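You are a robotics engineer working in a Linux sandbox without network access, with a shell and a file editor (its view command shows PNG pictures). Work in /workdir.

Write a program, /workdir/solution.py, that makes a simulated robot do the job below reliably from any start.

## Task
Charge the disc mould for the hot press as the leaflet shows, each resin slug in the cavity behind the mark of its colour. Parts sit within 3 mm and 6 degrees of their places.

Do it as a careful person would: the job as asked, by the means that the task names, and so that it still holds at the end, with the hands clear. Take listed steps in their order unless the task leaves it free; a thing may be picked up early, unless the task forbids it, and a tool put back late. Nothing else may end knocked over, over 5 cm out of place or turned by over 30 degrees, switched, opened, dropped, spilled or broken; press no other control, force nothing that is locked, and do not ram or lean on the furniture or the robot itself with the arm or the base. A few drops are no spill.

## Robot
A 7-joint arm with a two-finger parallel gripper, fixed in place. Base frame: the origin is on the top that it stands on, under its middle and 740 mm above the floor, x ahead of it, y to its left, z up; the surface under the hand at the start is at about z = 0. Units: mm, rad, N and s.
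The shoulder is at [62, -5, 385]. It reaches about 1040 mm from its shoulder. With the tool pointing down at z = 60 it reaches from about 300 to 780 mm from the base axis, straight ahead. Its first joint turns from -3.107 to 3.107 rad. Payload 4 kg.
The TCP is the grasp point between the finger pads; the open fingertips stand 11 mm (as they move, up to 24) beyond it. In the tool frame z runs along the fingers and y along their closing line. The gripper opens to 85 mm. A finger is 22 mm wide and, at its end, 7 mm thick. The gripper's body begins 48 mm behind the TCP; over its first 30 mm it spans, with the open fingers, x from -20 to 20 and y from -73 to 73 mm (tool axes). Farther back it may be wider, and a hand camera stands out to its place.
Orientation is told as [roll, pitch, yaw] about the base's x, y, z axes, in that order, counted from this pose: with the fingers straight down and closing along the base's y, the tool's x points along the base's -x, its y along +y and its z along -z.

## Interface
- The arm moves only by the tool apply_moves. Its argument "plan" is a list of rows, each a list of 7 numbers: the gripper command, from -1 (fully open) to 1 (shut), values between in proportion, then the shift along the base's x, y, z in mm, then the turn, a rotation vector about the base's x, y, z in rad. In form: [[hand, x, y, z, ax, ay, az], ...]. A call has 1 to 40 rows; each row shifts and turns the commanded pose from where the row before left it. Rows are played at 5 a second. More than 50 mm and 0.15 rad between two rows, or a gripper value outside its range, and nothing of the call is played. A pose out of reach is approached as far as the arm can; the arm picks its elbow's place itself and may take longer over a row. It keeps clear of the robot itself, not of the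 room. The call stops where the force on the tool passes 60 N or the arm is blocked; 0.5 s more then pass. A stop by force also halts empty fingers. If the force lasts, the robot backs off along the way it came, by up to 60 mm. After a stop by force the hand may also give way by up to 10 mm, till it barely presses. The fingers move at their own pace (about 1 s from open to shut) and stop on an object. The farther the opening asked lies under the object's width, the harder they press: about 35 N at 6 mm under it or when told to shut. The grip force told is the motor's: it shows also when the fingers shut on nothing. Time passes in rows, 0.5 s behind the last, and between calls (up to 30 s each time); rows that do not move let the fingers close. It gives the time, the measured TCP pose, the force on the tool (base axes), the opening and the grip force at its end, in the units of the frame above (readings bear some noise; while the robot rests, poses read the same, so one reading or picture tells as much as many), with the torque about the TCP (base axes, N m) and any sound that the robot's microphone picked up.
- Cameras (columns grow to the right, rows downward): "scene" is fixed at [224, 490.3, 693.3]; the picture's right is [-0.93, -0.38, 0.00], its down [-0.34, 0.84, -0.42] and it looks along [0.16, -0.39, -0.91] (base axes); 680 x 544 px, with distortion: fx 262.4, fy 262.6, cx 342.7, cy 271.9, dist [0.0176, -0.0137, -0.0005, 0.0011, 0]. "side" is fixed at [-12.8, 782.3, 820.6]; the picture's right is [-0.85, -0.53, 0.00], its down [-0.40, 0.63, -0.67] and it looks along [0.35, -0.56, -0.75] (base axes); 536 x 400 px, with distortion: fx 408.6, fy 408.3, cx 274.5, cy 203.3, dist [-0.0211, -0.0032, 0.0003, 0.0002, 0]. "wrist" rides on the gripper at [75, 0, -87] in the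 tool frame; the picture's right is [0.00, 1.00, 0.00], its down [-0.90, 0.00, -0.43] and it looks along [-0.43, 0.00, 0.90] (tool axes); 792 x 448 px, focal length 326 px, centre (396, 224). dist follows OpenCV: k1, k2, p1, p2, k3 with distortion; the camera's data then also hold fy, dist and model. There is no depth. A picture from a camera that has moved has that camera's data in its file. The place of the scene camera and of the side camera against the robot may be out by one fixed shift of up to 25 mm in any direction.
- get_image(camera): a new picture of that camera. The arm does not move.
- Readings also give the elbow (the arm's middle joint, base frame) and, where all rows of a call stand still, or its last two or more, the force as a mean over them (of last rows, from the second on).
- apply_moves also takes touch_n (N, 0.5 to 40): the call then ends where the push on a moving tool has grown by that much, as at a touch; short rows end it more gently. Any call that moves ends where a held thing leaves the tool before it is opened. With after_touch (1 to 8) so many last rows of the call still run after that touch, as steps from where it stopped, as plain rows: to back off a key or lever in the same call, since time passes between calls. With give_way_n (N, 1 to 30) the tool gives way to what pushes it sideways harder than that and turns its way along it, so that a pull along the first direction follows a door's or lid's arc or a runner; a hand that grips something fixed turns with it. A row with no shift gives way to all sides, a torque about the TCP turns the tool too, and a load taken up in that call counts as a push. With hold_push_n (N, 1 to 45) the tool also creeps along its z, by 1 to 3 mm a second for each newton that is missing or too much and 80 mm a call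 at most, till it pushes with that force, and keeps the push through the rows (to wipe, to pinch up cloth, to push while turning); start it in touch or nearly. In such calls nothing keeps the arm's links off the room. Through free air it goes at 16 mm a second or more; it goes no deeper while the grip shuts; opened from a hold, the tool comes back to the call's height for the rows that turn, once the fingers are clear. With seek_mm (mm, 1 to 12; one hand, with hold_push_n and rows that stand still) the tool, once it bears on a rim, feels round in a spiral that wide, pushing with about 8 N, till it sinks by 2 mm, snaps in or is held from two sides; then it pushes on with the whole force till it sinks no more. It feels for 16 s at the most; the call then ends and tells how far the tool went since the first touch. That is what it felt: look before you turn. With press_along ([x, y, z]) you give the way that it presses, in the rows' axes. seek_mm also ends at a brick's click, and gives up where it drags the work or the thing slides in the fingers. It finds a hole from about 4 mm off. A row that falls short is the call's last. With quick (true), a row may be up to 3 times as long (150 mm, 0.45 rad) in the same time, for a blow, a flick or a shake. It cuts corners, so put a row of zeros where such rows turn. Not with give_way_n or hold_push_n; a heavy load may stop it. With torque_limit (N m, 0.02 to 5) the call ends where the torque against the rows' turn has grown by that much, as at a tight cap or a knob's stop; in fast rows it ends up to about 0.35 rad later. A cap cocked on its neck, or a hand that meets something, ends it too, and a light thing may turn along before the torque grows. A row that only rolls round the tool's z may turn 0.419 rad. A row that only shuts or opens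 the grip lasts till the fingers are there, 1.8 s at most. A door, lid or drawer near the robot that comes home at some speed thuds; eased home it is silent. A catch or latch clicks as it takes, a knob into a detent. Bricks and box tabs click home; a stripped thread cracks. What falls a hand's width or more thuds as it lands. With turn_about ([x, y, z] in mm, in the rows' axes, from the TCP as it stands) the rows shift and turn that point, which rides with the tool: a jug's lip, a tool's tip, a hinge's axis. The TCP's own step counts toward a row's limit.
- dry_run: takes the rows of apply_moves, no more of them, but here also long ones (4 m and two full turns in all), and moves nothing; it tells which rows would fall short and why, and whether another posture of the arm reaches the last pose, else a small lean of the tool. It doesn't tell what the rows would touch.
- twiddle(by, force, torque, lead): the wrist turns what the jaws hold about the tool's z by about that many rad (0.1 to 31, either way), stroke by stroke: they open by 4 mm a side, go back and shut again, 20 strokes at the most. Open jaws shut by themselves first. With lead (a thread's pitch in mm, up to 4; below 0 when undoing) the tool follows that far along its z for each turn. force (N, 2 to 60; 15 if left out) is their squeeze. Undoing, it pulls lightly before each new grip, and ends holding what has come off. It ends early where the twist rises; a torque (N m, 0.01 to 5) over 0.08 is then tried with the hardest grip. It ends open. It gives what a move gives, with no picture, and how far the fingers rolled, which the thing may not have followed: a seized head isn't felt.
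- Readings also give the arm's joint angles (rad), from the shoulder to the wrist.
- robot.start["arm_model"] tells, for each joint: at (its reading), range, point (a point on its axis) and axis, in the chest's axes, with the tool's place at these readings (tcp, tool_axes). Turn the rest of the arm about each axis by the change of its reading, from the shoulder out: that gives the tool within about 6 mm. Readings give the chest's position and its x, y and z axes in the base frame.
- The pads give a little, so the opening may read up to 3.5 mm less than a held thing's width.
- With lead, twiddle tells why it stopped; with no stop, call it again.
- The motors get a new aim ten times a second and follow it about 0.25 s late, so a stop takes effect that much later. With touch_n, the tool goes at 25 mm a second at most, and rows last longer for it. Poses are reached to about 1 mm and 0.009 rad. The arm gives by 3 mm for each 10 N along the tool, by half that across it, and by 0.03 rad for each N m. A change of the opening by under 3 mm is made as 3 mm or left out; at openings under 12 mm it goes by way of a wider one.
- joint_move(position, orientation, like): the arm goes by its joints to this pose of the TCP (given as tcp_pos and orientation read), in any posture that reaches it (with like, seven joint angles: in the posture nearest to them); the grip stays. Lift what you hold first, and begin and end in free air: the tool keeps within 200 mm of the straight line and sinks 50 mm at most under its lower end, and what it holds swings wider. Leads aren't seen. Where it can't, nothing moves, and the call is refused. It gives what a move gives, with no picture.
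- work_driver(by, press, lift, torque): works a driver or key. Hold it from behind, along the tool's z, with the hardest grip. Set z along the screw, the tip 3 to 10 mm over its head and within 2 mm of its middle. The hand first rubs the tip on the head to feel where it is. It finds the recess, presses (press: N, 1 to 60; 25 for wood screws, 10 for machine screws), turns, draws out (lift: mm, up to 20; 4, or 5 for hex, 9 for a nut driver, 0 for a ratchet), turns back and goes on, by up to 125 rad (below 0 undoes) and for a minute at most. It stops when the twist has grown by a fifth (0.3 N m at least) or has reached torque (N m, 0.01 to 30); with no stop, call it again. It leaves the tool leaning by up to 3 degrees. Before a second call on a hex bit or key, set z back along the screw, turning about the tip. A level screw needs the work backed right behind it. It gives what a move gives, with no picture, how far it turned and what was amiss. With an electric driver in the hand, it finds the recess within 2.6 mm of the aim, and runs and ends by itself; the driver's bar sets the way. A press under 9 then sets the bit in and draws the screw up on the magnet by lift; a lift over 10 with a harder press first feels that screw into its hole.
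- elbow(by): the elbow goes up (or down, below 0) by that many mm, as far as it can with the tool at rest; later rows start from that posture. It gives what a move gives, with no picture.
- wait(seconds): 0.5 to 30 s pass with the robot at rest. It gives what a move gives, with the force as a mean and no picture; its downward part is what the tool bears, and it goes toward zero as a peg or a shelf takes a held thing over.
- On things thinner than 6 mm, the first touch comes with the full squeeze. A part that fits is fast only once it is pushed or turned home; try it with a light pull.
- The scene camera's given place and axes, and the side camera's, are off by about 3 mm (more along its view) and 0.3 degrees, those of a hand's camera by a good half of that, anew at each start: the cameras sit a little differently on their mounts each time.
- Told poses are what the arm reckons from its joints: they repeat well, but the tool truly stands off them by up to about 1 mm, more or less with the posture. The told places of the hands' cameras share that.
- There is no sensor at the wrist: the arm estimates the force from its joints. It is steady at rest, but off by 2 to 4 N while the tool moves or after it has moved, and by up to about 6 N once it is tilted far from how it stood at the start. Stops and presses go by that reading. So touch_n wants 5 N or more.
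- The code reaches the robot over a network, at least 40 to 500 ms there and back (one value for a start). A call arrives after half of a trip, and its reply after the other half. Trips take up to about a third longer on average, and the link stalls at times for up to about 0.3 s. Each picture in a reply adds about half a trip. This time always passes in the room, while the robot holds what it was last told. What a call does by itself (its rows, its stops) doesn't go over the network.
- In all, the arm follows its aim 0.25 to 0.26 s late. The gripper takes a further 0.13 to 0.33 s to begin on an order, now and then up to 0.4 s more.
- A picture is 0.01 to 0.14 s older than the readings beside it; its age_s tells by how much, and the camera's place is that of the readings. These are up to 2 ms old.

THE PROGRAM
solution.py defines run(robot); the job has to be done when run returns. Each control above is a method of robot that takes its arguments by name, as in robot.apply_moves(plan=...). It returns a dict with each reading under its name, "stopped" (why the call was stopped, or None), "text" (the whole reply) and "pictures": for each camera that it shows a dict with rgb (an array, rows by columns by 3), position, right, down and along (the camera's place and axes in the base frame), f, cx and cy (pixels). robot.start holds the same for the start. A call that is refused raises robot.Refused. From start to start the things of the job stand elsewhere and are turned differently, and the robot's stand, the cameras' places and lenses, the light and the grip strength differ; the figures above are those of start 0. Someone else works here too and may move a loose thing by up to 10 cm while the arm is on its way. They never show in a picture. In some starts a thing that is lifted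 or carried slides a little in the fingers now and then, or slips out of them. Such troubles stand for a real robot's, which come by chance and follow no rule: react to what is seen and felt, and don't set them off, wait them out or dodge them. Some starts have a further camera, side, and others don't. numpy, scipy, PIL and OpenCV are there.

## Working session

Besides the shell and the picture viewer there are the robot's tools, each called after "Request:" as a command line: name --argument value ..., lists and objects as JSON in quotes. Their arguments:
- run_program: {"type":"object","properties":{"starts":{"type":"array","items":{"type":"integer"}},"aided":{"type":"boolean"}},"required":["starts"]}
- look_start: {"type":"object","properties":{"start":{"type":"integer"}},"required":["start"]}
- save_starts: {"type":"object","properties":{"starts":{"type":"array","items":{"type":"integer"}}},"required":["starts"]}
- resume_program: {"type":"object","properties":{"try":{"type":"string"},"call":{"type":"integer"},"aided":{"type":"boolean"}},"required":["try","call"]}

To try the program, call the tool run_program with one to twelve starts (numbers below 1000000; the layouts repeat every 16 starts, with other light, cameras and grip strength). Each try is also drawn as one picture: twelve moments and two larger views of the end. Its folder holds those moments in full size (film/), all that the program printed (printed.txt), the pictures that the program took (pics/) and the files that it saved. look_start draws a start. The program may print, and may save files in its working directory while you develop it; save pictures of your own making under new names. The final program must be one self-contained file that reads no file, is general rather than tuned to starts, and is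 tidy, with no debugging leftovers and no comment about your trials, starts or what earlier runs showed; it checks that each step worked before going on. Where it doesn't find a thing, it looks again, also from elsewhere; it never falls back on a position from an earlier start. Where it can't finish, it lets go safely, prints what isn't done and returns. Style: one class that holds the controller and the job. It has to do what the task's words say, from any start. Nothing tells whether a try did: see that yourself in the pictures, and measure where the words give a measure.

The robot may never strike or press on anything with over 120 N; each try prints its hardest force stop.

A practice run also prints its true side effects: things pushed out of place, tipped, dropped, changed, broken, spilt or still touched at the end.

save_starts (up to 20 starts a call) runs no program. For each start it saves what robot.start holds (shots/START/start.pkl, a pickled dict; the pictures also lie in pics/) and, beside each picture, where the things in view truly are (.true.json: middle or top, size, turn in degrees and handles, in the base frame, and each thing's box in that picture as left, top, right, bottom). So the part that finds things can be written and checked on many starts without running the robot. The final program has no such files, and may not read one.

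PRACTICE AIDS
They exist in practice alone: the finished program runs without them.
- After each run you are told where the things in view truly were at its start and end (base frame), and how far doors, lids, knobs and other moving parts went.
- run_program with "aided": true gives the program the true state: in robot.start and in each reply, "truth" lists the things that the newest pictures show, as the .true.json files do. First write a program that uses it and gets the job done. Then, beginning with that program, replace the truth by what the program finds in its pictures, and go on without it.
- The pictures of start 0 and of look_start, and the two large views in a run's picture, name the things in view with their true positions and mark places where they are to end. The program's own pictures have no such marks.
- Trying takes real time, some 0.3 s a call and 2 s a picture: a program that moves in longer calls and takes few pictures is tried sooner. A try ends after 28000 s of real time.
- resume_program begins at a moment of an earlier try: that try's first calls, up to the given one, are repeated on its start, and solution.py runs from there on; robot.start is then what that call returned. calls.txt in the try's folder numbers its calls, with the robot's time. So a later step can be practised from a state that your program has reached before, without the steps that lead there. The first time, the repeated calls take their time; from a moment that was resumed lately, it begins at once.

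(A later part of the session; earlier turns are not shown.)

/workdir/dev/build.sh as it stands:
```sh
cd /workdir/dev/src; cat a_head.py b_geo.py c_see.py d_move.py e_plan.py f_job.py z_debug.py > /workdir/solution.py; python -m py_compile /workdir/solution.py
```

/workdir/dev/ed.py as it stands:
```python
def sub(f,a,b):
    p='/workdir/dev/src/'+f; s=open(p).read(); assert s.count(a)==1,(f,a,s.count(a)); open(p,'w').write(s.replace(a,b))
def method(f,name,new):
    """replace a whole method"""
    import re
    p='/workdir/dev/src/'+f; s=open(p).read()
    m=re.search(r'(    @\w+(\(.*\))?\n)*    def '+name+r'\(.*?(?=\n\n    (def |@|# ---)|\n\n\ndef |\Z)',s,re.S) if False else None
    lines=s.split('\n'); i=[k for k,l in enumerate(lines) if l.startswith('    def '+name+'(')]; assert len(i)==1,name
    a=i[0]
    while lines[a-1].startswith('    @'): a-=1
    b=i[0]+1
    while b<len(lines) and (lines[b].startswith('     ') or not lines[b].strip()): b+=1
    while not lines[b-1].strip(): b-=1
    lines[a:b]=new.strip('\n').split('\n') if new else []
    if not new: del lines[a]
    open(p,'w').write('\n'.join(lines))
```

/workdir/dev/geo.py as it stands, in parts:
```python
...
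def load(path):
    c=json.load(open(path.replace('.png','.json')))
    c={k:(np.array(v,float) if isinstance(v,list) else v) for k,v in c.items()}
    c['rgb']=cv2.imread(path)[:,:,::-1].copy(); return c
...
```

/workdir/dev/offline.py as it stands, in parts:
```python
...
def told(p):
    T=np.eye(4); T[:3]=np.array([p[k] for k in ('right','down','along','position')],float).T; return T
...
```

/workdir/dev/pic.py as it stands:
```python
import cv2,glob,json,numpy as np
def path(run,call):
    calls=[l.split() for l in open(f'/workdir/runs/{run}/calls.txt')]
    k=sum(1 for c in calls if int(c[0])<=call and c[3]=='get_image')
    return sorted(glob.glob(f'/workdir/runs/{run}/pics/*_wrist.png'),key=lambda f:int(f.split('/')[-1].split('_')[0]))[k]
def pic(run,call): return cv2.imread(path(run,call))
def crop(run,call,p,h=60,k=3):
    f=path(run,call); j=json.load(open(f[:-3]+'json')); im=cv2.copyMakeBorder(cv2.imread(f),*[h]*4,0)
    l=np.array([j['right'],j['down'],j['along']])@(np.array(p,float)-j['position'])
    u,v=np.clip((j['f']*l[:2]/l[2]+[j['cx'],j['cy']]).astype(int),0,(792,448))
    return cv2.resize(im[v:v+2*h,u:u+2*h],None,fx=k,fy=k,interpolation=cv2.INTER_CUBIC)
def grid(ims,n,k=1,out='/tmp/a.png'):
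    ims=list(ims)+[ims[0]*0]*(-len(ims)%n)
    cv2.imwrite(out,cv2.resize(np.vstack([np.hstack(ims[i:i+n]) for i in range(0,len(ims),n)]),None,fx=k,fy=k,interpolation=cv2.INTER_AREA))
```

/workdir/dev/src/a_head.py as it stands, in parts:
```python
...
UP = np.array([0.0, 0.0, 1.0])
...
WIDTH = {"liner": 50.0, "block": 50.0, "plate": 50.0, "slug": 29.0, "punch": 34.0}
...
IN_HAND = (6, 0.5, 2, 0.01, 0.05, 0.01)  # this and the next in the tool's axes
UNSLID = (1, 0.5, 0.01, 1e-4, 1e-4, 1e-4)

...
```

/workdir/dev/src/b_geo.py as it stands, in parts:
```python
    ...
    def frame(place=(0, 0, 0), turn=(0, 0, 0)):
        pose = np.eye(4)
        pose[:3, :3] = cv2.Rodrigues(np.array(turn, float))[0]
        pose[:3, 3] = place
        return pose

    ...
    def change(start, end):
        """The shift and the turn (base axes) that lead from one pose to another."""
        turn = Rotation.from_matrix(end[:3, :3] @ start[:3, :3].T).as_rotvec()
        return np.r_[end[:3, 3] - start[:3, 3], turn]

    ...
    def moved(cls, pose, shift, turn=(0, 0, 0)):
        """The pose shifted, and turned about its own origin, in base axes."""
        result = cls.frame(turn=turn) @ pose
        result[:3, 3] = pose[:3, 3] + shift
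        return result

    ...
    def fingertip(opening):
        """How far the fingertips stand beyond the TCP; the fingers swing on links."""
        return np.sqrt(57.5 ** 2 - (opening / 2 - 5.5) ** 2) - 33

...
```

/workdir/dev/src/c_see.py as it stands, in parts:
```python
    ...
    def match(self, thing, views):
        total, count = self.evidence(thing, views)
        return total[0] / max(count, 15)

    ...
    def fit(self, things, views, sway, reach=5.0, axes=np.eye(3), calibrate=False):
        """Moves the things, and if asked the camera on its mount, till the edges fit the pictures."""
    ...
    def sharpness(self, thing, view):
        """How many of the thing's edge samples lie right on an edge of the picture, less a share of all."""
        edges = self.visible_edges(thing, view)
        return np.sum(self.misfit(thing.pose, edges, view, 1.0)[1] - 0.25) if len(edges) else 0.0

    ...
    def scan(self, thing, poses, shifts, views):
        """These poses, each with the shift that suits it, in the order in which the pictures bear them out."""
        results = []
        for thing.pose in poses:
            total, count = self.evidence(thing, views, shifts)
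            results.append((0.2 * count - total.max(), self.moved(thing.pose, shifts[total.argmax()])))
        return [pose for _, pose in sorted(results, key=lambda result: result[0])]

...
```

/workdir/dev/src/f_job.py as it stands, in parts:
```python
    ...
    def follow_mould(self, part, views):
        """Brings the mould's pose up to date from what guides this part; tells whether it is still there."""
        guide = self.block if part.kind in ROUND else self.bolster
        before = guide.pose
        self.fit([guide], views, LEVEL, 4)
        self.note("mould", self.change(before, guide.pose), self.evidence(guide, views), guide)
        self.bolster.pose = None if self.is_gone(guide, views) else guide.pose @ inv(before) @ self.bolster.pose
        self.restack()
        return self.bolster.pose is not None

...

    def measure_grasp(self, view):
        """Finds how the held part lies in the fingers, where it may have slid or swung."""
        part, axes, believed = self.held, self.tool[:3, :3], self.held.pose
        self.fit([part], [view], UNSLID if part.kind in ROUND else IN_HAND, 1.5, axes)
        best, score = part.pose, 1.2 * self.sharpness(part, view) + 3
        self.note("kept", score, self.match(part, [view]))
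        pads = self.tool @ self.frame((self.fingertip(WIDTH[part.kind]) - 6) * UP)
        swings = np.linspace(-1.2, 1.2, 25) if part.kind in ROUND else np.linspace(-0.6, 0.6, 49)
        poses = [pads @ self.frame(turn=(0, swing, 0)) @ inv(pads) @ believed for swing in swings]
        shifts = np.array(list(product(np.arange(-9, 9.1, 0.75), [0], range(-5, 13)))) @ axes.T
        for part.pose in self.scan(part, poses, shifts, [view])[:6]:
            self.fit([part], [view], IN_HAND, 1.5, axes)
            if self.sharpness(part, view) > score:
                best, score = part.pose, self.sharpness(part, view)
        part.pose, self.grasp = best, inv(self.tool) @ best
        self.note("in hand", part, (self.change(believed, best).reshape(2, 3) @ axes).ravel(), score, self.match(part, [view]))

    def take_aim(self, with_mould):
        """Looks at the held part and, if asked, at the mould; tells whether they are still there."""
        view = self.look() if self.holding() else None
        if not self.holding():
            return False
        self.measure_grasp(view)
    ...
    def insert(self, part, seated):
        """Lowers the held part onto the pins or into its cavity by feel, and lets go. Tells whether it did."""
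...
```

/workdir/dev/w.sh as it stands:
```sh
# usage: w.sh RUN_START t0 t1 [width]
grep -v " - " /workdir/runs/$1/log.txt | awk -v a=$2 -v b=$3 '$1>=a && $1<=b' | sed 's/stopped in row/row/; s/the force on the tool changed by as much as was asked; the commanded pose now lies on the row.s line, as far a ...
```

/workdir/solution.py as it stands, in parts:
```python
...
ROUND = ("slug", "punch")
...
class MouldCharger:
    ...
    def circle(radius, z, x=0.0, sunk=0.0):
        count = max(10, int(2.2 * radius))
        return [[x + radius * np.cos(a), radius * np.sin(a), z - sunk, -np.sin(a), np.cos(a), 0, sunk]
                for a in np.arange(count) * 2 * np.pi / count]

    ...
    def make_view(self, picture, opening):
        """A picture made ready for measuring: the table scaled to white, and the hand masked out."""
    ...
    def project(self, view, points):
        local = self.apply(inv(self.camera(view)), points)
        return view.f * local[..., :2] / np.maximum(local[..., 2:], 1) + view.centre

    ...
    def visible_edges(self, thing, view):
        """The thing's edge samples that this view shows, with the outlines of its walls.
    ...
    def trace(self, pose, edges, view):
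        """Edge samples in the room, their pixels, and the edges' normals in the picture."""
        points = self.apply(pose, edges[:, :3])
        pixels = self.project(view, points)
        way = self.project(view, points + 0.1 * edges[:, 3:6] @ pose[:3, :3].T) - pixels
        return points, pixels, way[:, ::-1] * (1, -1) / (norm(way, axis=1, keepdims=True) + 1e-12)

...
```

```bash
cd /workdir; python - <<'E'
import sys; sys.path.insert(0,'/workdir/dev')
from ed import *
sub('f_job.py','''        before = guide.pose
''','''        before, offset = guide.pose, inv(guide.pose) @ self.bolster.pose
''')
sub('f_job.py','guide.pose @ inv(before) @ self.bolster.pose','guide.pose @ offset')
E
sh dev/build.sh
cat > dev/replay.py <<'E'
import sys,pickle,time,glob,numpy as np,cv2
sys.path.insert(0,'/workdir/dev')
exec(open('/workdir/solution.py').read())
from pic import path,grid
M=MouldCharger
np.set_printoptions(precision=2,suppress=True,linewidth=200)
class R: start=dict(tcp_pos=[400,300,300],orientation=[0,0,3.1],arm_model=dict(point=[[62,-5,0]]),**{'chest position':[0,0,385]},grip_width=85)
def dump(run): return pickle.load(open(f'/workdir/runs/{run}/dump.pkl','rb'))
def view_of(m,run,d):
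    m.tool=d['tool']; T=d['told']
    pic=dict(rgb=cv2.imread(path(run,d['call']))[:,:,::-1],right=T[:3,0],down=T[:3,1],along=T[:3,2],position=T[:3,3],f=d['f'],cx=d['centre'][0],cy=d['centre'][1])
    v=m.make_view(pic,d['opening']); v.rgb=pic['rgb']; return v
def state(run,d):
    m=M(R); m.mount=d['mount']; m.marks=d['marks']; m.feasible=lambda legs:True; m.aim=d['tool']
    for t,p,s in zip(m.things,d['poses'],d['seated']): t.pose,t.seated=p,s
    m.held=None if d['held'] is None else m.parts[d['held']]; m.grasp=d['grasp']
    m.reply=dict(grip_width=d['opening'],clock=0)
    return m,view_of(m,run,d)
def at(run,call): return [d for d in dump(run) if d['call']==call][0]
def truth(d,part,place=None):
    c=[x for x in d['truth'] or [] if {'plate':'pressure'}.get(part.kind,part.kind) in x['name']]
    place=part.pose[:3,3] if place is None else place
    return min(c,key=lambda x:norm(x['centre']-place)) if c else None
def tilt(p): return np.degrees(np.arccos(np.clip(p[2,2],-1,1)))
def overlay(m,v,things,centre=None,h=70,k=3):
    im=cv2.resize(np.ascontiguousarray(v.rgb[:,:,::-1]),None,fx=k,fy=k,interpolation=cv2.INTER_CUBIC)
    for t in things:
        for p in m.trace(t.pose,m.visible_edges(t,v),v)[1]: cv2.circle(im,(int(round((p[0]+.5)*k-.5)),int(round((p[1]+.5)*k-.5))),1,(255,0,255),-1)
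    if centre is None: return im
    u=np.clip(m.project(v,np.array(centre,float)),0,(792,448)).astype(int)*k
    return cv2.copyMakeBorder(im,*[h*k]*4,0)[u[1]:u[1]+2*h*k,u[0]:u[0]+2*h*k]
E
cat > /tmp/v.py <<'E'
import sys; sys.path.insert(0,'dev')
from replay import *
g=[]
for run,call in (('014_start33',317),('014_start33',320),('014_start36',419),('014_start42',351),('014_start36',354),('014_start42',105)):
    d=at(run,call); m,v=state(run,d); m.measure_grasp(v); p=m.held; x=truth(d,p)
    print(run,call,p.pose[:3,3],x['centre'],x['tilt'],x['size'],(d['tool']@d['true'])[:3,3],tilt(d['tool']@d['true']))
    g.append(overlay(m,v,[p],p.pose[:3,3],80 ,3) if p.kind in ROUND else overlay(m,v,[p],p.pose[:3,3],240,1))
grid(g,3)
E
python /tmp/v.py; sh dev/w.sh 014_start42 205 260 170 | grep -v searched; sh dev/w.sh 014_start33 470 500 170 | grep -v searched
```

```text
014_start33 317 [183.37 179.93 111.64] [186.0, 182.0, 114.0] 24 [29.0, 29.0, 16.0] [186.05 182.05 114.71] 24.29327573069503
014_start33 320 [280.2  180.23  63.82] [283.0, 183.0, 65.0] 3 [29.0, 29.0, 16.0] [283.43 182.99  65.46] 2.814232701725616
014_start36 419 [409.63 119.89 136.51] [409.0, 123.0, 136.0] 29 [34.0, 34.0, 30.0] [409.77 123.08 137.74] 34.03389488316035
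014_start42 351 [280.13 261.28  71.44] [279.0, 259.0, 69.0] 1 [34.0, 34.0, 30.0] [279.72 260.87  69.22] 1.4324068856297685
014_start36 354 [305.73 390.59 105.51] [305.0, 390.0, 109.0] 0 [34.0, 34.0, 30.0] [305.49 390.42 107.99] 2.1373920266243753
014_start42 105 [210.19 226.15 125.53] [210.0, 235.0, 126.0] 4 [202.0, 50.0, 2.0] [210.41 218.22 126.2 ] 0.5512547013843776
 206.6 #100 gripped 50.0 38.4 [0.020 0.049 -0.17 0.006 -0.000 0.001] [0.40 -0.50 -0.30]
 208.6 #101 FAKE slide -0.000 [0.87 0.12 2.26 -0.000 0.006 0.001]
 221.2 #105 kept 20.1 0.45
 221.2 #105 in hand liner@[210.2 226.1 125.5] y-90.0 t0.6 [8.39 -0.10 -0.33 -0.000 0.006 -0.000] 37.6 0.63 | err [0.19 -8.85 -0.47] tilt 4
 221.2 #105 mould [0.10 0.39 -0.000 0.000 0.000 -0.004] [[62.9] 92] bolster@[280.4 200.9 19.0] y-90.1 t0.0
 221.2 #105 align [70.5 -24.7 -24.1 -0.010 0.000 -0.007] [-0.20 -1.20 0.60]
 225.0 #108 kept 44.1 0.61
 225.0 #108 in hand liner@[280.1 210.4 101.6] y-90.4 t0.1 [8.72 -0.31 -4.29 0.003 0.001 -0.001] 45.7 0.83 | err [0.13 0.36 0.65] tilt 4
 225.0 #108 align [0.35 -9.10 0.054 0.000 0.001 0.001] [0.30 -0.40 -1.70]
 228.0 #111 kept 57.4 0.80
 228.0 #111 in hand liner@[280.3 200.9 101.6] y-90.4 t0.1 [0.010 0.25 0.062 -0.001 -0.000 0.001] 57.4 0.80 | err [0.28 -0.053 0.59] tilt 4
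 228.0 #111 align [0.22 0.32 0.12 0.000 0.002 0.001] [1.40 -0.50 -2.70]
 235.2 #113 missed [-0.22 0.58 0.37 -0.073 -0.005 0.002] [0.93 0.99 -0.15 1.90 0.55 0.78 0.030]
 235.2 #113 lowered 6.41 [-0.22 0.58 6.78 -0.073 -0.005 0.002] [-0.50 -0.30 -0.60] [0.30 -0.13 0.37]
 248.1 #122 mould [0.19 -0.48 0.000 -0.000 -0.000 0.008] [[376.4] 413] bolster@[280.7 200.8 19.0] y-89.9 t0.0
 248.1 #122 seated? liner@[280.9 201.3 21.1] y-90.0 t1.2 [0.084 0.95 1.08 -0.000 -0.021 -0.009] 0.93 [0.90 0.71 0.31]
 256.4 #128 located block@[287.6 -58.2 33.8] y92.1 t0.3
 256.4 #129 plan block True 2.75 T[-0.95 0.000 16.3] tilt -16 [-0.56 273.9 50.1 0.23 0.16 -0.98] [0.92 361.4 50.3 -0.17 0.22 0.66]
 471.6 #313 gripped 28.8 41.5 [-0.26 -0.085 -0.23 -0.002 -0.001 0.001] [-0.30 -1.20 1.50]
 473.4 #314 FAKE slide -0.42 [2.52 0.16 -0.86 0.002 0.42 0.000]
 477.0 #317 kept -0.57 0.27
 477.0 #317 in hand slug2@[183.4 179.9 111.6] y-24.7 t21.6 [-0.43 -0.16 2.65 0.001 0.38 -0.000] 17.4 0.83 | err [-2.63 -2.07 -2.36] tilt 24
 477.0 #317 mould [0.050 -0.090 -0.000 0.000 -0.000 0.003] [[129.1] 137] block@[279.7 200.2 34.0] y-89.9 t0.0
 477.0 #317 align [103.2 6.73 -50.8 -0.26 0.27 -0.000] [0.30 1.30 -1.70]
 480.4 #320 kept 19.3 0.68
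 480.4 #320 in hand slug2@[280.2 180.2 63.8] y-23.2 t0.2 [0.061 0.084 -0.000 0.000 -0.000 -0.000] 19.3 0.68 | err [-2.80 -2.77 -1.18] tilt 3
 480.4 #320 mould [-0.12 -0.13 0.002 0.000 0.000 -0.001] [[182.2] 205] block@[279.6 200.1 34.0] y-89.9 t0.0
 480.4 #320 align [-0.55 -0.074 0.15 -0.004 -0.000 -0.000] [-0.40 -0.70 1.10]
 482.7 #322 lowered 22.2 [0.051 0.17 23.8 0.001 0.001 0.001] [-1.10 -0.70 7.40] [0.22 -0.31 0.14]
 492.7 #331 mould [-0.041 0.29 -0.000 0.000 0.000 -0.000] [[452.2] 518] block@[279.6 200.4 34.0] y-89.9 t0.0
 492.7 #331 seated? slug2@[279.6 180.4 29.0] y-89.9 t0.0 [0.24 0.52 0.33]
 499.4 #337 located slug3@[258.2 513.8 16.0] y0.1 t0.0
 499.4 #338 plan slug True 3.84 T[-2.74 0.000 23.5] tilt -8 [1.20 596.4 39.5 0.006 0.14 -0.040] [0.66 299.2 52.5 -0.070 0.12 0.53]
```

View /tmp/a.png

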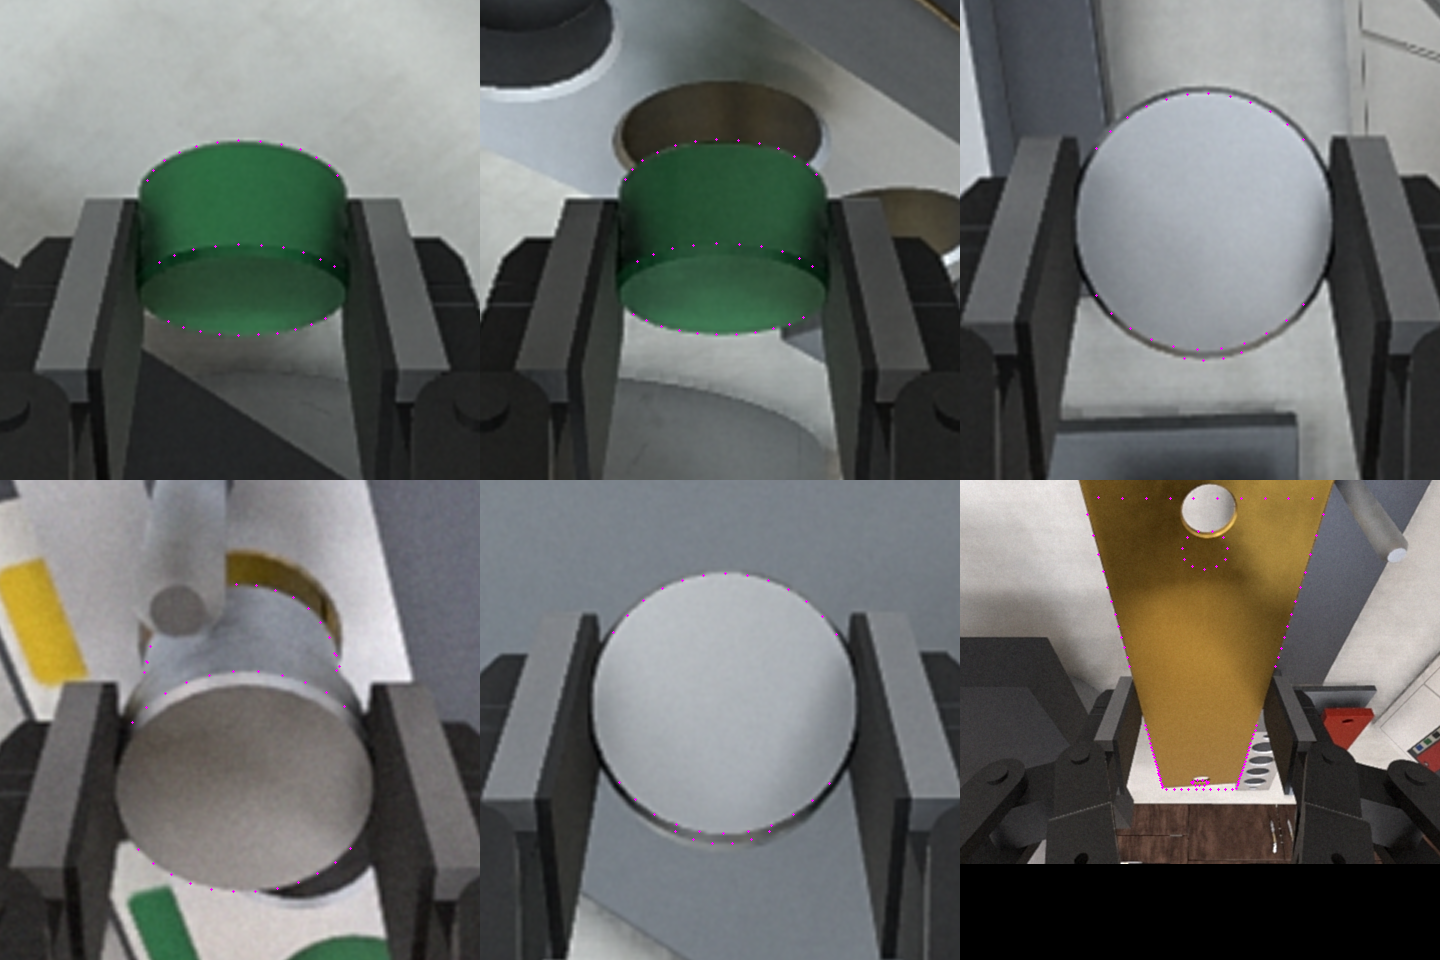

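```bash
cd /workdir; python - <<'E'
import sys; sys.path.insert(0,'/workdir/dev')
from ed import *
method('f_job.py','measure_grasp','''
    def measure_grasp(self, view):
        """Finds how the held part lies in the fingers, where it may have slid down or swung about the pads."""
        part, believed, axes = self.held, self.held.pose, self.tool[:3, :3]
        if part.kind in ROUND:
            swings, shifts = np.arange(-24, 25) / 20, np.arange(-1, 8.1, 0.5)[:, None] * -UP
        else:
            swings = np.arange(-24, 25) / 40
            shifts = np.array([x * believed[:3, 0] - z * UP for x in np.arange(-18, 19, 1.5) for z in range(-4, 12)])
        sway = IN_HAND_ROUND if part.kind in ROUND else IN_HAND
        self.fit([part], [view], sway, 1.5, axes)
        best, score = part.pose, 1.2 * self.sharpness(part, view) + 3
        self.note("kept", score, self.match(part, [view]))
        pads = self.tool @ self.frame((self.fingertip(WIDTH[part.kind]) - 4) * UP)
        poses = [pads @ self.frame(turn=(0, swing, 0)) @ inv(pads) @ believed for swing in swings]
        for part.pose in self.scan(part, poses, shifts, [view])[:6]:
            self.fit([part], [view], sway, 1.5, axes)
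            if self.sharpness(part, view) > score:
                best, score = part.pose, self.sharpness(part, view)
        part.pose, self.grasp = best, inv(self.tool) @ best
        self.note("in hand", part, (self.change(believed, best).reshape(2, 3) @ axes).ravel(), score, self.match(part, [view]))
''')
sub('a_head.py','UNSLID =','IN_HAND_ROUND =')
E
sh dev/build.sh
cat > dev/inhand.py <<'E'
import sys; sys.path.insert(0,'/workdir/dev')
from replay import *
rng=np.random.default_rng(1)
def rel(m,T,P):
    c=M.change(T,P); ax=m.tool[:3,:3]
    sw=np.arctan2(*(ax.T@P[:3,2])[[0,2]]*(1,-1))-np.arctan2(*(ax.T@T[:3,2])[[0,2]]*(1,-1))
    return np.r_[c[:3]@ax,(sw+np.pi)%(2*np.pi)-np.pi]
res={}
for run in sys.argv[1:]:
  for d in dump(run):
    if d['held'] is None: continue
    m,v=state(run,d); p=m.held; T=d['tool']@d['true']; x=truth(d,p,T[:3,3])
    if x is None or norm(x['centre']-T[:3,3])>2.6 or abs(x['tilt']-tilt(T))>4: 
        print('skip',run,d['call'],p.kind,x and x['centre']-T[:3,3],x and x['tilt'],round(tilt(T))); continue
    pads=m.tool@M.frame((M.fingertip(WIDTH[p.kind])-rng.uniform(2,6))*UP)
    for mode in ('same','slid','swung'):
        s=0 if mode=='same' else rng.uniform(3,6); w=rng.uniform(-1,1)*(0.7 if p.kind in ROUND else .35) if mode=='swung' else 0
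        B=pads@M.frame(turn=(0,-w,0))@inv(pads)@M.moved(T,s*UP)
        p.pose=B; m.grasp=inv(m.tool)@B; m.measure_grasp(v); e=rel(m,T,p.pose)
        res.setdefault((p.kind,mode),[]).append(e)
        if norm(e[:3])>2.6 or abs(e[3])>.13: print(run,d['call'],p.kind,mode,'s%.1f w%.2f'%(s,w),e,'match %.2f'%m.match(p,[v]),'view tilt %.0f'%np.degrees(np.arccos(abs(T[:3,2]@v.told[:3,2]))))
for k,e in sorted(res.items()): e=np.array(e); print(k,len(e),'mean',e.mean(0),'p90',np.percentile(abs(e),90,axis=0))
E
(python dev/inhand.py 014_start33 014_start35 > /tmp/o1.txt &  python dev/inhand.py 014_start36 014_start42 > /tmp/o2.txt; wait); cat /tmp/o1.txt /tmp/o2.txt | cut -c1-150
```

```text
skip 014_start33 133 block [-1.25  0.7  -9.3 ] 2 0
skip 014_start33 136 block [-0.67  1.02 -9.58] 0 2
014_start33 169 slug swung s4.5 w0.67 [-0.19 -0.04 -5.75  0.67] match 0.61 view tilt 9
014_start33 195 slug swung s4.6 w-0.31 [ 0.69 -0.49 -2.5   0.04] match 0.94 view tilt 13
014_start33 317 slug slid s5.5 w0.00 [-0.26 -0.27 -3.55  0.15] match 0.62 view tilt 58
014_start33 372 slug slid s5.6 w0.00 [ 0.55 -0.05 -3.23  0.3 ] match 0.83 view tilt 1
014_start33 372 slug swung s5.6 w-0.04 [ 0.52 -0.02 -3.28  0.31] match 0.82 view tilt 1
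014_start33 398 slug slid s3.0 w0.00 [-0.02  0.83 -2.97  0.05] match 0.88 view tilt 18
014_start33 398 slug swung s4.9 w0.31 [ 0.19  0.8  -3.39  0.06] match 0.84 view tilt 18
014_start33 401 slug slid s3.8 w0.00 [ 0.63  0.59 -2.71  0.15] match 0.64 view tilt 18
014_start33 401 slug swung s3.6 w0.20 [ 1.23  0.59 -3.51  0.2 ] match 0.63 view tilt 18
014_start33 433 punch slid s5.9 w0.00 [ 1.8  -0.39 -5.89  0.  ] match 0.62 view tilt 34
014_start33 468 punch slid s5.8 w0.00 [ 1.82  0.13 -5.76  0.  ] match 0.66 view tilt 41
014_start33 471 punch slid s3.7 w0.00 [ 0.81  0.17 -3.55 -0.  ] match 0.65 view tilt 41
014_start33 538 punch slid s3.0 w0.00 [ 1.24  0.16 -0.96  0.15] match 0.75 view tilt 64
014_start33 538 punch swung s3.8 w-0.11 [ 0.37  0.16 -2.63 -0.11] match 0.56 view tilt 64
('block', 'same') 2 mean [ 0.99 -1.19 -0.2  -0.  ] p90 [1.01 1.19 0.33 0.  ]
('block', 'slid') 2 mean [ 0.97 -1.2  -0.19  0.  ] p90 [0.98 1.21 0.31 0.  ]
('block', 'swung') 2 mean [ 1.03 -1.21 -0.14 -0.  ] p90 [1.05 1.23 0.23 0.  ]
('liner', 'same') 12 mean [-0.04  0.08  0.09  0.  ] p90 [0.44 0.71 0.4  0.01]
('liner', 'slid') 12 mean [-0.08  0.08 -0.    0.  ] p90 [0.55 0.71 1.01 0.01]
('liner', 'swung') 12 mean [-0.15  0.1   0.12  0.  ] p90 [0.74 0.79 1.15 0.01]
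('plate', 'same') 2 mean [0.53 0.5  0.23 0.  ] p90 [0.53 0.52 0.68 0.01]
('plate', 'slid') 2 mean [0.62 0.47 0.33 0.  ] p90 [0.65 0.5  0.6  0.01]
('plate', 'swung') 2 mean [0.55 0.49 0.33 0.  ] p90 [0.55 0.52 0.7  0.01]
('punch', 'same') 10 mean [-0.15 -0.1  -0.21 -0.01] p90 [0.41 0.58 1.06 0.05]
('punch', 'slid') 10 mean [ 0.54 -0.1  -1.99  0.01] p90 [1.81 0.51 5.77 0.11]
('punch', 'swung') 10 mean [-0.05 -0.11 -0.71  0.  ] p90 [0.49 0.53 1.6  0.07]
('slug', 'same') 12 mean [-0.36  0.06 -0.18  0.  ] p90 [0.97 0.68 0.89 0.04]
('slug', 'slid') 12 mean [-0.07  0.05 -1.29  0.04] p90 [0.62 0.69 3.21 0.15]
('slug', 'swung') 12 mean [-0.02  0.09 -1.66  0.1 ] p90 [1.07 0.59 3.49 0.3 ]
014_start36 199 slug swung s4.4 w-0.61 [-1.03 -0.23  2.74  0.04] match 0.83 view tilt 26
014_start36 266 punch slid s5.5 w0.00 [ 1.52  0.13 -5.46 -0.  ] match 0.63 view tilt 26
014_start36 327 punch slid s5.6 w0.00 [-2.56  0.23  2.3   0.05] match 0.71 view tilt 76
014_start36 380 punch slid s3.8 w0.00 [-1.19 -0.05 -5.44  0.35] match 0.88 view tilt 4
014_start36 380 punch swung s3.6 w0.20 [-0.94 -0.06 -2.54  0.2 ] match 0.99 view tilt 4
014_start36 386 punch swung s4.8 w-0.67 [ 1.5   0.07  0.78 -0.17] match 0.82 view tilt 4
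skip 014_start36 419 punch [-0.77 -0.08 -1.74] 29 34
014_start36 501 punch slid s3.2 w0.00 [ 1.77  0.18 -3.19 -0.  ] match 0.56 view tilt 25
skip 014_start36 504 punch [ 0.01  0.14 -2.6 ] 1 1
014_start36 507 punch swung s5.1 w-0.45 [-0.13  0.03  2.89 -0.05] match 0.82 view tilt 25
014_start36 545 punch slid s4.3 w0.00 [ 1.84  0.02 -4.26 -0.  ] match 0.61 view tilt 19
skip 014_start36 548 punch [-0.08  1.5   2.16] 3 1
skip 014_start42 105 liner [-0.41 16.78 -0.2 ] 4 1
skip 014_start42 108 liner [-0.53 17.26 -1.1 ] 4 0
skip 014_start42 111 liner [-0.43 17.66 -1.1 ] 4 0
014_start42 178 slug slid s4.1 w0.00 [-0.1   0.81 -1.    0.15] match 0.95 view tilt 3
014_start42 178 slug swung s3.3 w-0.42 [-0.23  0.79 -0.72  0.13] match 0.93 view tilt 3
014_start42 240 slug swung s5.1 w0.00 [-0.41  0.46  2.13 -0.15] match 0.90 view tilt 5
014_start42 243 slug swung s3.6 w-0.51 [-1.56  0.42  3.39 -0.21] match 0.64 view tilt 4
014_start42 383 punch slid s4.1 w0.00 [ 0.24  0.5  -4.14 -0.  ] match 0.58 view tilt 34
014_start42 427 punch swung s3.1 w-0.07 [ 0.93 -0.28 -3.07 -0.07] match 0.44 view tilt 26
('block', 'same') 4 mean [ 0.53  0.25 -0.46  0.  ] p90 [1.52 0.32 0.55 0.  ]
('block', 'slid') 4 mean [ 0.53  0.25 -0.46  0.  ] p90 [1.52 0.32 0.55 0.  ]
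('block', 'swung') 4 mean [ 0.52  0.25 -0.46  0.  ] p90 [1.52 0.32 0.55 0.  ]
('liner', 'same') 3 mean [ 0.04  0.31 -0.3   0.  ] p90 [0.48 0.45 0.7  0.  ]
('liner', 'slid') 3 mean [ 0.04  0.32 -0.3   0.  ] p90 [0.47 0.45 0.7  0.  ]
('liner', 'swung') 3 mean [ 0.05  0.32 -0.3   0.  ] p90 [0.49 0.45 0.71 0.  ]
('plate', 'same') 4 mean [0.24 0.39 0.11 0.  ] p90 [0.49 0.43 0.45 0.01]
('plate', 'slid') 4 mean [0.43 0.39 0.06 0.  ] p90 [1.02 0.43 0.42 0.01]
('plate', 'swung') 4 mean [-0.    0.39  0.18 -0.  ] p90 [0.97 0.42 0.47 0.01]
('punch', 'same') 24 mean [-0.16  0.11 -0.08 -0.02] p90 [0.79 0.49 1.23 0.05]
('punch', 'slid') 24 mean [-0.02  0.11 -0.95 -0.01] p90 [1.71 0.5  4.23 0.08]
('punch', 'swung') 24 mean [-0.17  0.1  -0.38 -0.01] p90 [1.08 0.49 2.3  0.11]
('slug', 'same') 18 mean [-0.16  0.24  0.27 -0.02] p90 [0.56 0.49 0.98 0.1 ]
('slug', 'slid') 18 mean [-0.17  0.24  0.02 -0.02] p90 [0.43 0.52 1.81 0.1 ]
('slug', 'swung') 18 mean [-0.38  0.23  0.32 -0.03] p90 [0.93 0.48 2.31 0.14]
```

```bash
cd /workdir; ls; ls dev dev/src; wc -l dev/src/*; cat dev/src/a_head.py dev/src/b_geo.py
```

```text
__pycache__
data
dev
pics
runs
shots
solution.py
start0
dev:
base.py
build.sh
dims.py
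ed.py
ev.sh
geo.py
ident.py
ident2.py
inhand.py
lg.sh
offline.py
pic.py
plans.py
replay.py
show.py
src
src_v12
w.sh

dev/src:
a_head.py
b_geo.py
c_see.py
d_move.py
e_plan.py
f_job.py
z_debug.py
   75 dev/src/a_head.py
  179 dev/src/b_geo.py
  332 dev/src/c_see.py
  211 dev/src/d_move.py
  169 dev/src/e_plan.py
  336 dev/src/f_job.py
   71 dev/src/z_debug.py
 1373 total
"""Charge the disc mould: liner, cavity block, four slugs, four punches, pressure plate.

Everything is found by fitting edge models of the parts to pictures of the wrist camera.
Grips and routes are chosen by checking a model of the hand against the things found.
Lengths are in mm, angles in rad, poses are 4 x 4 matrices in the robot's base frame.
"""
import heapq
from functools import lru_cache
from itertools import count as counter, product
from types import SimpleNamespace as Item

import cv2
import numpy as np
from numpy.linalg import inv, norm
from scipy.spatial.transform import Rotation

UP = np.array([0.0, 0.0, 1.0])
TOOL_DOWN = np.diag([-1.0, 1.0, -1.0])  # the tool's axes at orientation (0, 0, 0)

CAMERA_PLACE = (75, 0, -87)              # in the tool's axes
CAMERA_OUTWARD = np.diag([1.0, -1.0, -1.0])
UPPER_ARM, FOREARM, HAND_LENGTH = 421.0, 314.0, 309.5
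WRIST_RANGE = (258.0, 712.0)            # distances from the shoulder at which the elbow works well
HOVER = 85.0                            # height from which a part or its seat is approached
# Poses from which the wrist camera sees the whole top: TCP, heading, outward tilt.
SURVEY = (((400, 150, 340), 180, 0), ((400, -150, 310), 180, 0), ((330, -130, 310), -90, 0),
          ((330, 150, 310), -90, 0), ((330, 400, 310), -90, 0), ((330, 580, 290), -90, 17),
          ((420, 500, 310), 180, 0), ((300, 420, 310), 90, 0))

PINS = (-89.0, 89.0)                    # along the bolster, from its middle
CAVITIES = (-60.0, -20.0, 20.0, 60.0)
BOLSTER_HEIGHT = 19.0
PIN_HEIGHT = 72.7                       # above the bolster
MARKS_ROW = -38.4                       # across the bolster, from the line of the pins
RACK_HEIGHT = 20.0                      # of the feet that the plates wait on
HEIGHT = {"liner": 2.0, "block": 26.0, "plate": 10.0, "slug": 16.0, "punch": 30.0}
WIDTH = {"liner": 50.0, "block": 50.0, "plate": 50.0, "slug": 29.0, "punch": 34.0}
SEAT = {"liner": 0.0, "block": 2.0, "plate": 48.0, "slug": 2.0, "punch": 18.0}  # undersides, above the bolster
NAME = {"liner": "brass liner", "block": "cavity block", "slug": "slug", "punch": "punch", "plate": "pressure plate"}
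ROUND = ("slug", "punch")
NUDGES = ((0, 0), (0, 0), (0, 1.5), (0, -1.5), (1.5, 0), (-1.5, 0))  # of the aim, where a part won't go in

# How far a fit may shift (x, y, z) and turn (about x, y, z) a thing from where it was believed.
LEVEL = (8, 8, 0.01, 1e-4, 1e-4, 0.1)
RESTING = (8, 8, 0.5, 0.02, 0.02, 0.1)
ANYHOW = (8, 8, 6, 0.4, 0.4, 0.4)
IN_HAND = (6, 0.5, 2, 0.01, 0.05, 0.01)  # this and the next in the tool's axes
IN_HAND_ROUND = (1, 0.5, 0.01, 1e-4, 1e-4, 1e-4)

# The ways a round part can rest: kind, tilt and step between headings to try (degrees), height of its
# middle, freedom in a fit, and how much more evidence it takes to believe in it on even ground.
ATTITUDES = (("slug", 0, 360, 8, LEVEL, 0), ("slug", 20, 45, 10, ANYHOW, 30), ("slug", 90, 15, 14.5, RESTING, 3),
             ("punch", 0, 360, 15, LEVEL, 0), ("punch", 15, 45, 16, ANYHOW, 30), ("punch", 83, 15, 16, RESTING, 3),
             ("punch", 180, 360, 15, LEVEL, 8))


class MouldCharger:
    def __init__(self, robot):
        self.robot = robot
        self.held = self.grasp = None   # the part in the fingers, and its pose in the tool's axes
        self.taken_at = None            # the tool's pose when it gripped that part
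        self.command = -1.0             # what the fingers were last told
        self.mount = np.eye(4)          # how the wrist camera truly sits against its told pose
        self.take(robot.start)
        self.aim = self.tool            # the pose that the rows so far add up to
        first_joint = robot.start["arm_model"]["point"][0]
        self.shoulder = np.add(robot.start["chest position"], (first_joint[0], first_joint[1], 0))
        self.bolster, self.tray, self.rack, self.leaflet = map(self.model, ("bolster", "tray", "rack", "leaflet"))
        self.parts = [self.model(kind) for kind in ["liner", "block"] + ["slug"] * 4 + ["punch"] * 4 + ["plate"]]
        self.block = self.parts[1]
        for index, part in enumerate(self.parts[2:-1]):
            part.cavity = index % 4
        self.things = [self.model("stand", np.eye(4)), self.bolster, self.tray, self.rack, self.leaflet] + self.parts
        self.marks = []

    # ------------------------------------------------------------------ geometry

    @staticmethod
    def frame(place=(0, 0, 0), turn=(0, 0, 0)):
        pose = np.eye(4)
        pose[:3, :3] = cv2.Rodrigues(np.array(turn, float))[0]
        pose[:3, 3] = place
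        return pose

    @staticmethod
    def apply(pose, points):
        return np.asarray(points, float) @ pose[:3, :3].T + pose[:3, 3]

    @staticmethod
    def change(start, end):
        """The shift and the turn (base axes) that lead from one pose to another."""
        turn = Rotation.from_matrix(end[:3, :3] @ start[:3, :3].T).as_rotvec()
        return np.r_[end[:3, 3] - start[:3, 3], turn]

    @classmethod
    def moved(cls, pose, shift, turn=(0, 0, 0)):
        """The pose shifted, and turned about its own origin, in base axes."""
        result = cls.frame(turn=turn) @ pose
        result[:3, 3] = pose[:3, 3] + shift
        return result

    @staticmethod
    def solid(corners, normals):
        """A convex body, kept as the slabs that enclose its corners."""
        corners, normals = np.array(corners, float), np.array(normals, float)
        span = corners @ normals.T
        return Item(corners=corners, normals=normals, low=span.min(0), high=span.max(0))

    @classmethod
    def box(cls, xs, ys, zs):
        return cls.solid(list(product(xs, ys, zs)), np.eye(3))

    @classmethod
    def drum(cls, radius, zs, x=0.0, y=0.0):
        around = [np.array([np.cos(a), np.sin(a), 0]) for a in np.arange(16) * np.pi / 8]
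        return cls.solid([radius * way + (x, y, z) for way in around for z in zs], around[:8] + [UP])

    @staticmethod
    def line(start, end, spacing=5.0):
        """Edge samples: place, direction, and how far the edge is sunk below the surface."""
        start, end = np.array(start, float), np.array(end, float)
        count = max(2, int(norm(end - start) / spacing))
        way = (end - start) / norm(end - start)
        return [[*(start + (end - start) * (i + 0.5) / count), *way, 0] for i in range(count)]

    @staticmethod
    def circle(radius, z, x=0.0, sunk=0.0):
        count = max(10, int(2.2 * radius))
        return [[x + radius * np.cos(a), radius * np.sin(a), z - sunk, -np.sin(a), np.cos(a), 0, sunk]
                for a in np.arange(count) * 2 * np.pi / count]

    @classmethod
    def rectangle(cls, length, width, z, x=0.0, y=0.0):
        corners = [(x + i * length / 2, y + j * width / 2, z) for i, j in ((1, 1), (-1, 1), (-1, -1), (1, -1))]
        return [sample for i in range(4) for sample in cls.line(corners[i - 1], corners[i])]

    @classmethod
    def model(cls, kind, pose=None):
        """A thing with its bodies and its visible edges. Parts have their origin in their middle,
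        boards on their top face; x runs along whatever is long, z along whatever is round."""
        top = HEIGHT.get(kind, 0.0) / 2
        walls, rim, edges = [], [], []
        if kind == "bolster":
            solids = [cls.box((-110, 110), (-50, 50), (-BOLSTER_HEIGHT, 0))]
            solids += [cls.drum(5, (0, PIN_HEIGHT), x) for x in PINS]
            rim, edges = cls.rectangle(220, 100, 0), cls.rectangle(171.3, 18.8, 0, y=MARKS_ROW)
            edges += [sample for x in PINS for sample in cls.circle(3.05, PIN_HEIGHT, x)]
        elif kind == "tray":
            solids, rim = [cls.box((-130, 130), (-70, 70), (-8, 0))], cls.rectangle(260, 140, 0)
        elif kind == "rack":
            solids, rim = [cls.box((-115, 115), (-117.5, 117.5), (-8, 0))], cls.rectangle(230, 235, 0)
            solids += [cls.box((x - 5, x + 5), (y - 22, y + 22), (0, RACK_HEIGHT - 8))
                       for x in (-80, 80) for y in (-87, 0, 87)]
        elif kind == "leaflet":
            corners = [(x, y, z) for x in (-210, 210) for y, z in ((-100, 0), (-100, 4), (49, 266), (97, 0))]
            solids = [cls.solid(corners, [(1, 0, 0), (0, 1, 0), UP, (0, -0.869, 0.494)])]
            rows = ((-96.5, 10), (-31, 125), (34, 238))
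            edges = [sample for row in rows for sample in cls.line((-200, *row), (200, *row), 12)]
            edges += [sample for x in range(-200, 201, 100) for sample in cls.line((x, *rows[0]), (x, *rows[2]), 12)]
        elif kind == "stand":
            solids = [cls.box((-85, 118), (-134, 215), (61, 100)), cls.drum(105, (0, 66)),
                      cls.drum(50, (100, 440), 60), cls.drum(45, (100, 900), -60, 170)]
        elif kind in ROUND:
            walls = [(14.4, -top, top)] if kind == "slug" else [(14.5, -top, 5), (16.8, 5, top)]
            solids = [cls.drum(radius, (low, high)) for radius, low, high in walls]
            edges = cls.circle(14.3, 0.3 - top) + cls.circle(walls[-1][0] - 0.2, top - 0.3)
        else:
            solids, rim = [cls.box((-101, 101), (-25, 25), (-top, top))], cls.rectangle(202, 50, top)
            edges += [sample for x in PINS for sample in cls.circle(5.4, top, x, 0.5)]
            if kind == "block":
                edges += [sample for x in CAVITIES for sample in cls.circle(15.1, top, x, 1.0)]
        corners = np.vstack([body.corners for body in solids])
        skin = corners if walls else np.array(list(product(np.linspace(-101, 101, 26), range(-25, 26, 10), (-top, top))))
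        return Item(kind=kind, pose=pose, solids=solids, corners=corners, size=norm(corners, axis=1).max(), skin=skin,
                    walls=walls, rim=np.reshape(rim, (-1, 7)), edges=np.reshape(edges, (-1, 7)), top=top,
                    sway=RESTING, cavity=None, tries=[], fell_at=None, seated=False)

    @staticmethod
    def fingertip(opening):
        """How far the fingertips stand beyond the TCP; the fingers swing on links."""
        return np.sqrt(57.5 ** 2 - (opening / 2 - 5.5) ** 2) - 33

    @classmethod
    @lru_cache(maxsize=None)
    def hand(cls, opening):
        """Points on the hand's pieces in the tool's axes; the pieces that the camera sees come first."""
        def piece(xs, quad, spacing, radius=np.inf):
            a, b, c, d = np.array(quad, float)
            counts = [int(length / spacing) + 2 for length in (xs[1] - xs[0], norm(b - a), norm(d - a))]
            grid = np.array(list(product(*(np.linspace(0, 1, count) for count in counts))))
            s, t, u = grid[((grid == 0) | (grid == 1)).any(1)].T[:, :, None]
            points = np.c_[xs[0] + s * (xs[1] - xs[0]), (a + t * (b - a)) * (1 - u) + (d + t * (c - d)) * u]
            points[:, :2] /= np.maximum(1, norm(points[:, :2], axis=1, keepdims=True) / radius)
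            return points

        def slab(xs, half, near, far, spacing, radius=np.inf):
            return piece(xs, [(-half, near), (half, near), (half, far), (-half, far)], spacing, radius)

        y, z = opening / 2, cls.fingertip(opening)
        finger = [piece((-11, 11), [(y, z), (y + 7.5, z), (y + 8, z - 38), (y, z - 38)], 5),
                  piece((-13.5, 13.5), [(y + 8, z - 18), (y + 33, z - 49), (y + 26, z - 58), (y + 2, z - 48)], 7),
                  piece((-13.5, 13.5), [(y + 33, z - 49), (70, -78), (54, -86), (y + 19, z - 54)], 9),
                  piece((-19.5, 19.5), [(y + 1, z - 41), (y + 14, z - 46), (20, -80), (6, -75)], 7)]
        return finger + [points * (1, -1, 1) for points in finger] + [
            slab((-20, 20), 37.5, -48, -78, 7), slab((-42, 42), 42, -78, -150, 9, 42),
            slab((60, 100), 18, -84, -120, 8), slab((40, 82), 47, -145, -185, 12),
            slab((-62, -40), 20, -95, -140, 10), slab((-48, 48), 48, -150, -360, 20, 48)]

    @classmethod
    @lru_cache(maxsize=None)
    def pad_edges(cls):
        """The edges of the fully open finger pads that the wrist camera sees, in the tool's axes."""
        ends = [((9.3, 44.3, 9.3), (9.3, 48.3, 9.3)), ((-6, 42.6, 10.8), (6, 42.6, 10.8)),
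                ((-10.7, 42.6, 5), (-10.7, 42.6, -21)), ((11, 49.4, 7), (11, 49.4, -1)),
                ((11, 44.15, 5), (11, 44.15, -24)), ((11, 45, -27.1), (11, 49, -27.1))]
        return np.vstack([cls.line(*np.multiply(pair, (1, side, 1)), 1.5) for pair in ends for side in (-1, 1)])

    def present(self, *but):
        return [thing for thing in self.things
                if thing.pose is not None and not any(thing is other for other in but)]

    def gap(self, points, things, enough=30.0):
        """The least distance from the points to the things, as far as it is under `enough`."""
        least = enough
        for thing in things:
            local = (points - thing.pose[:3, 3]) @ thing.pose[:3, :3]
            local = local[((local > thing.corners.min(0) - least) & (local < thing.corners.max(0) + least)).all(1)]
            for body in thing.solids if len(local) else ():
                along = local @ body.normals.T
                least = min(least, np.maximum(along - body.high, body.low - along).max(1).min())
        return least

    def first_hit(self, starts, ends, things, inset=0.0):
        """For each stretch from a start to an end, the fraction at which it meets a thing (1: nowhere)."""
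        ends = np.asarray(ends, float)
        starts = np.broadcast_to(starts, ends.shape)
        ways, first = ends - starts, np.ones(len(ends))
        for thing in things:
            offsets = starts - thing.pose[:3, 3]
            nearest = np.clip(-(offsets * ways).sum(1) / (ways * ways).sum(1), 0, 1)
            near = np.flatnonzero(norm(offsets + nearest[:, None] * ways, axis=1) < thing.size)
            for body in thing.solids if len(near) else ():
                normals = thing.pose[:3, :3] @ body.normals.T
                at, rate = offsets[near] @ normals, ways[near] @ normals + 1e-9
                low, high = (body.low + inset - at) / rate, (body.high - inset - at) / rate
                enter, leave = np.minimum(low, high).max(1), np.maximum(low, high).min(1)
                first[near] = np.minimum(first[near], np.where((enter < leave) & (leave > 0), enter, 1))
        return first

    def ground(self, places, *but):
        """The height of whatever would bear a thing set down at these places."""
        below = np.atleast_2d(places)[:, :3] * (1, 1, 0)
        return 300 * (1 - self.first_hit(below + 300 * UP, below, self.present(*but)))
```

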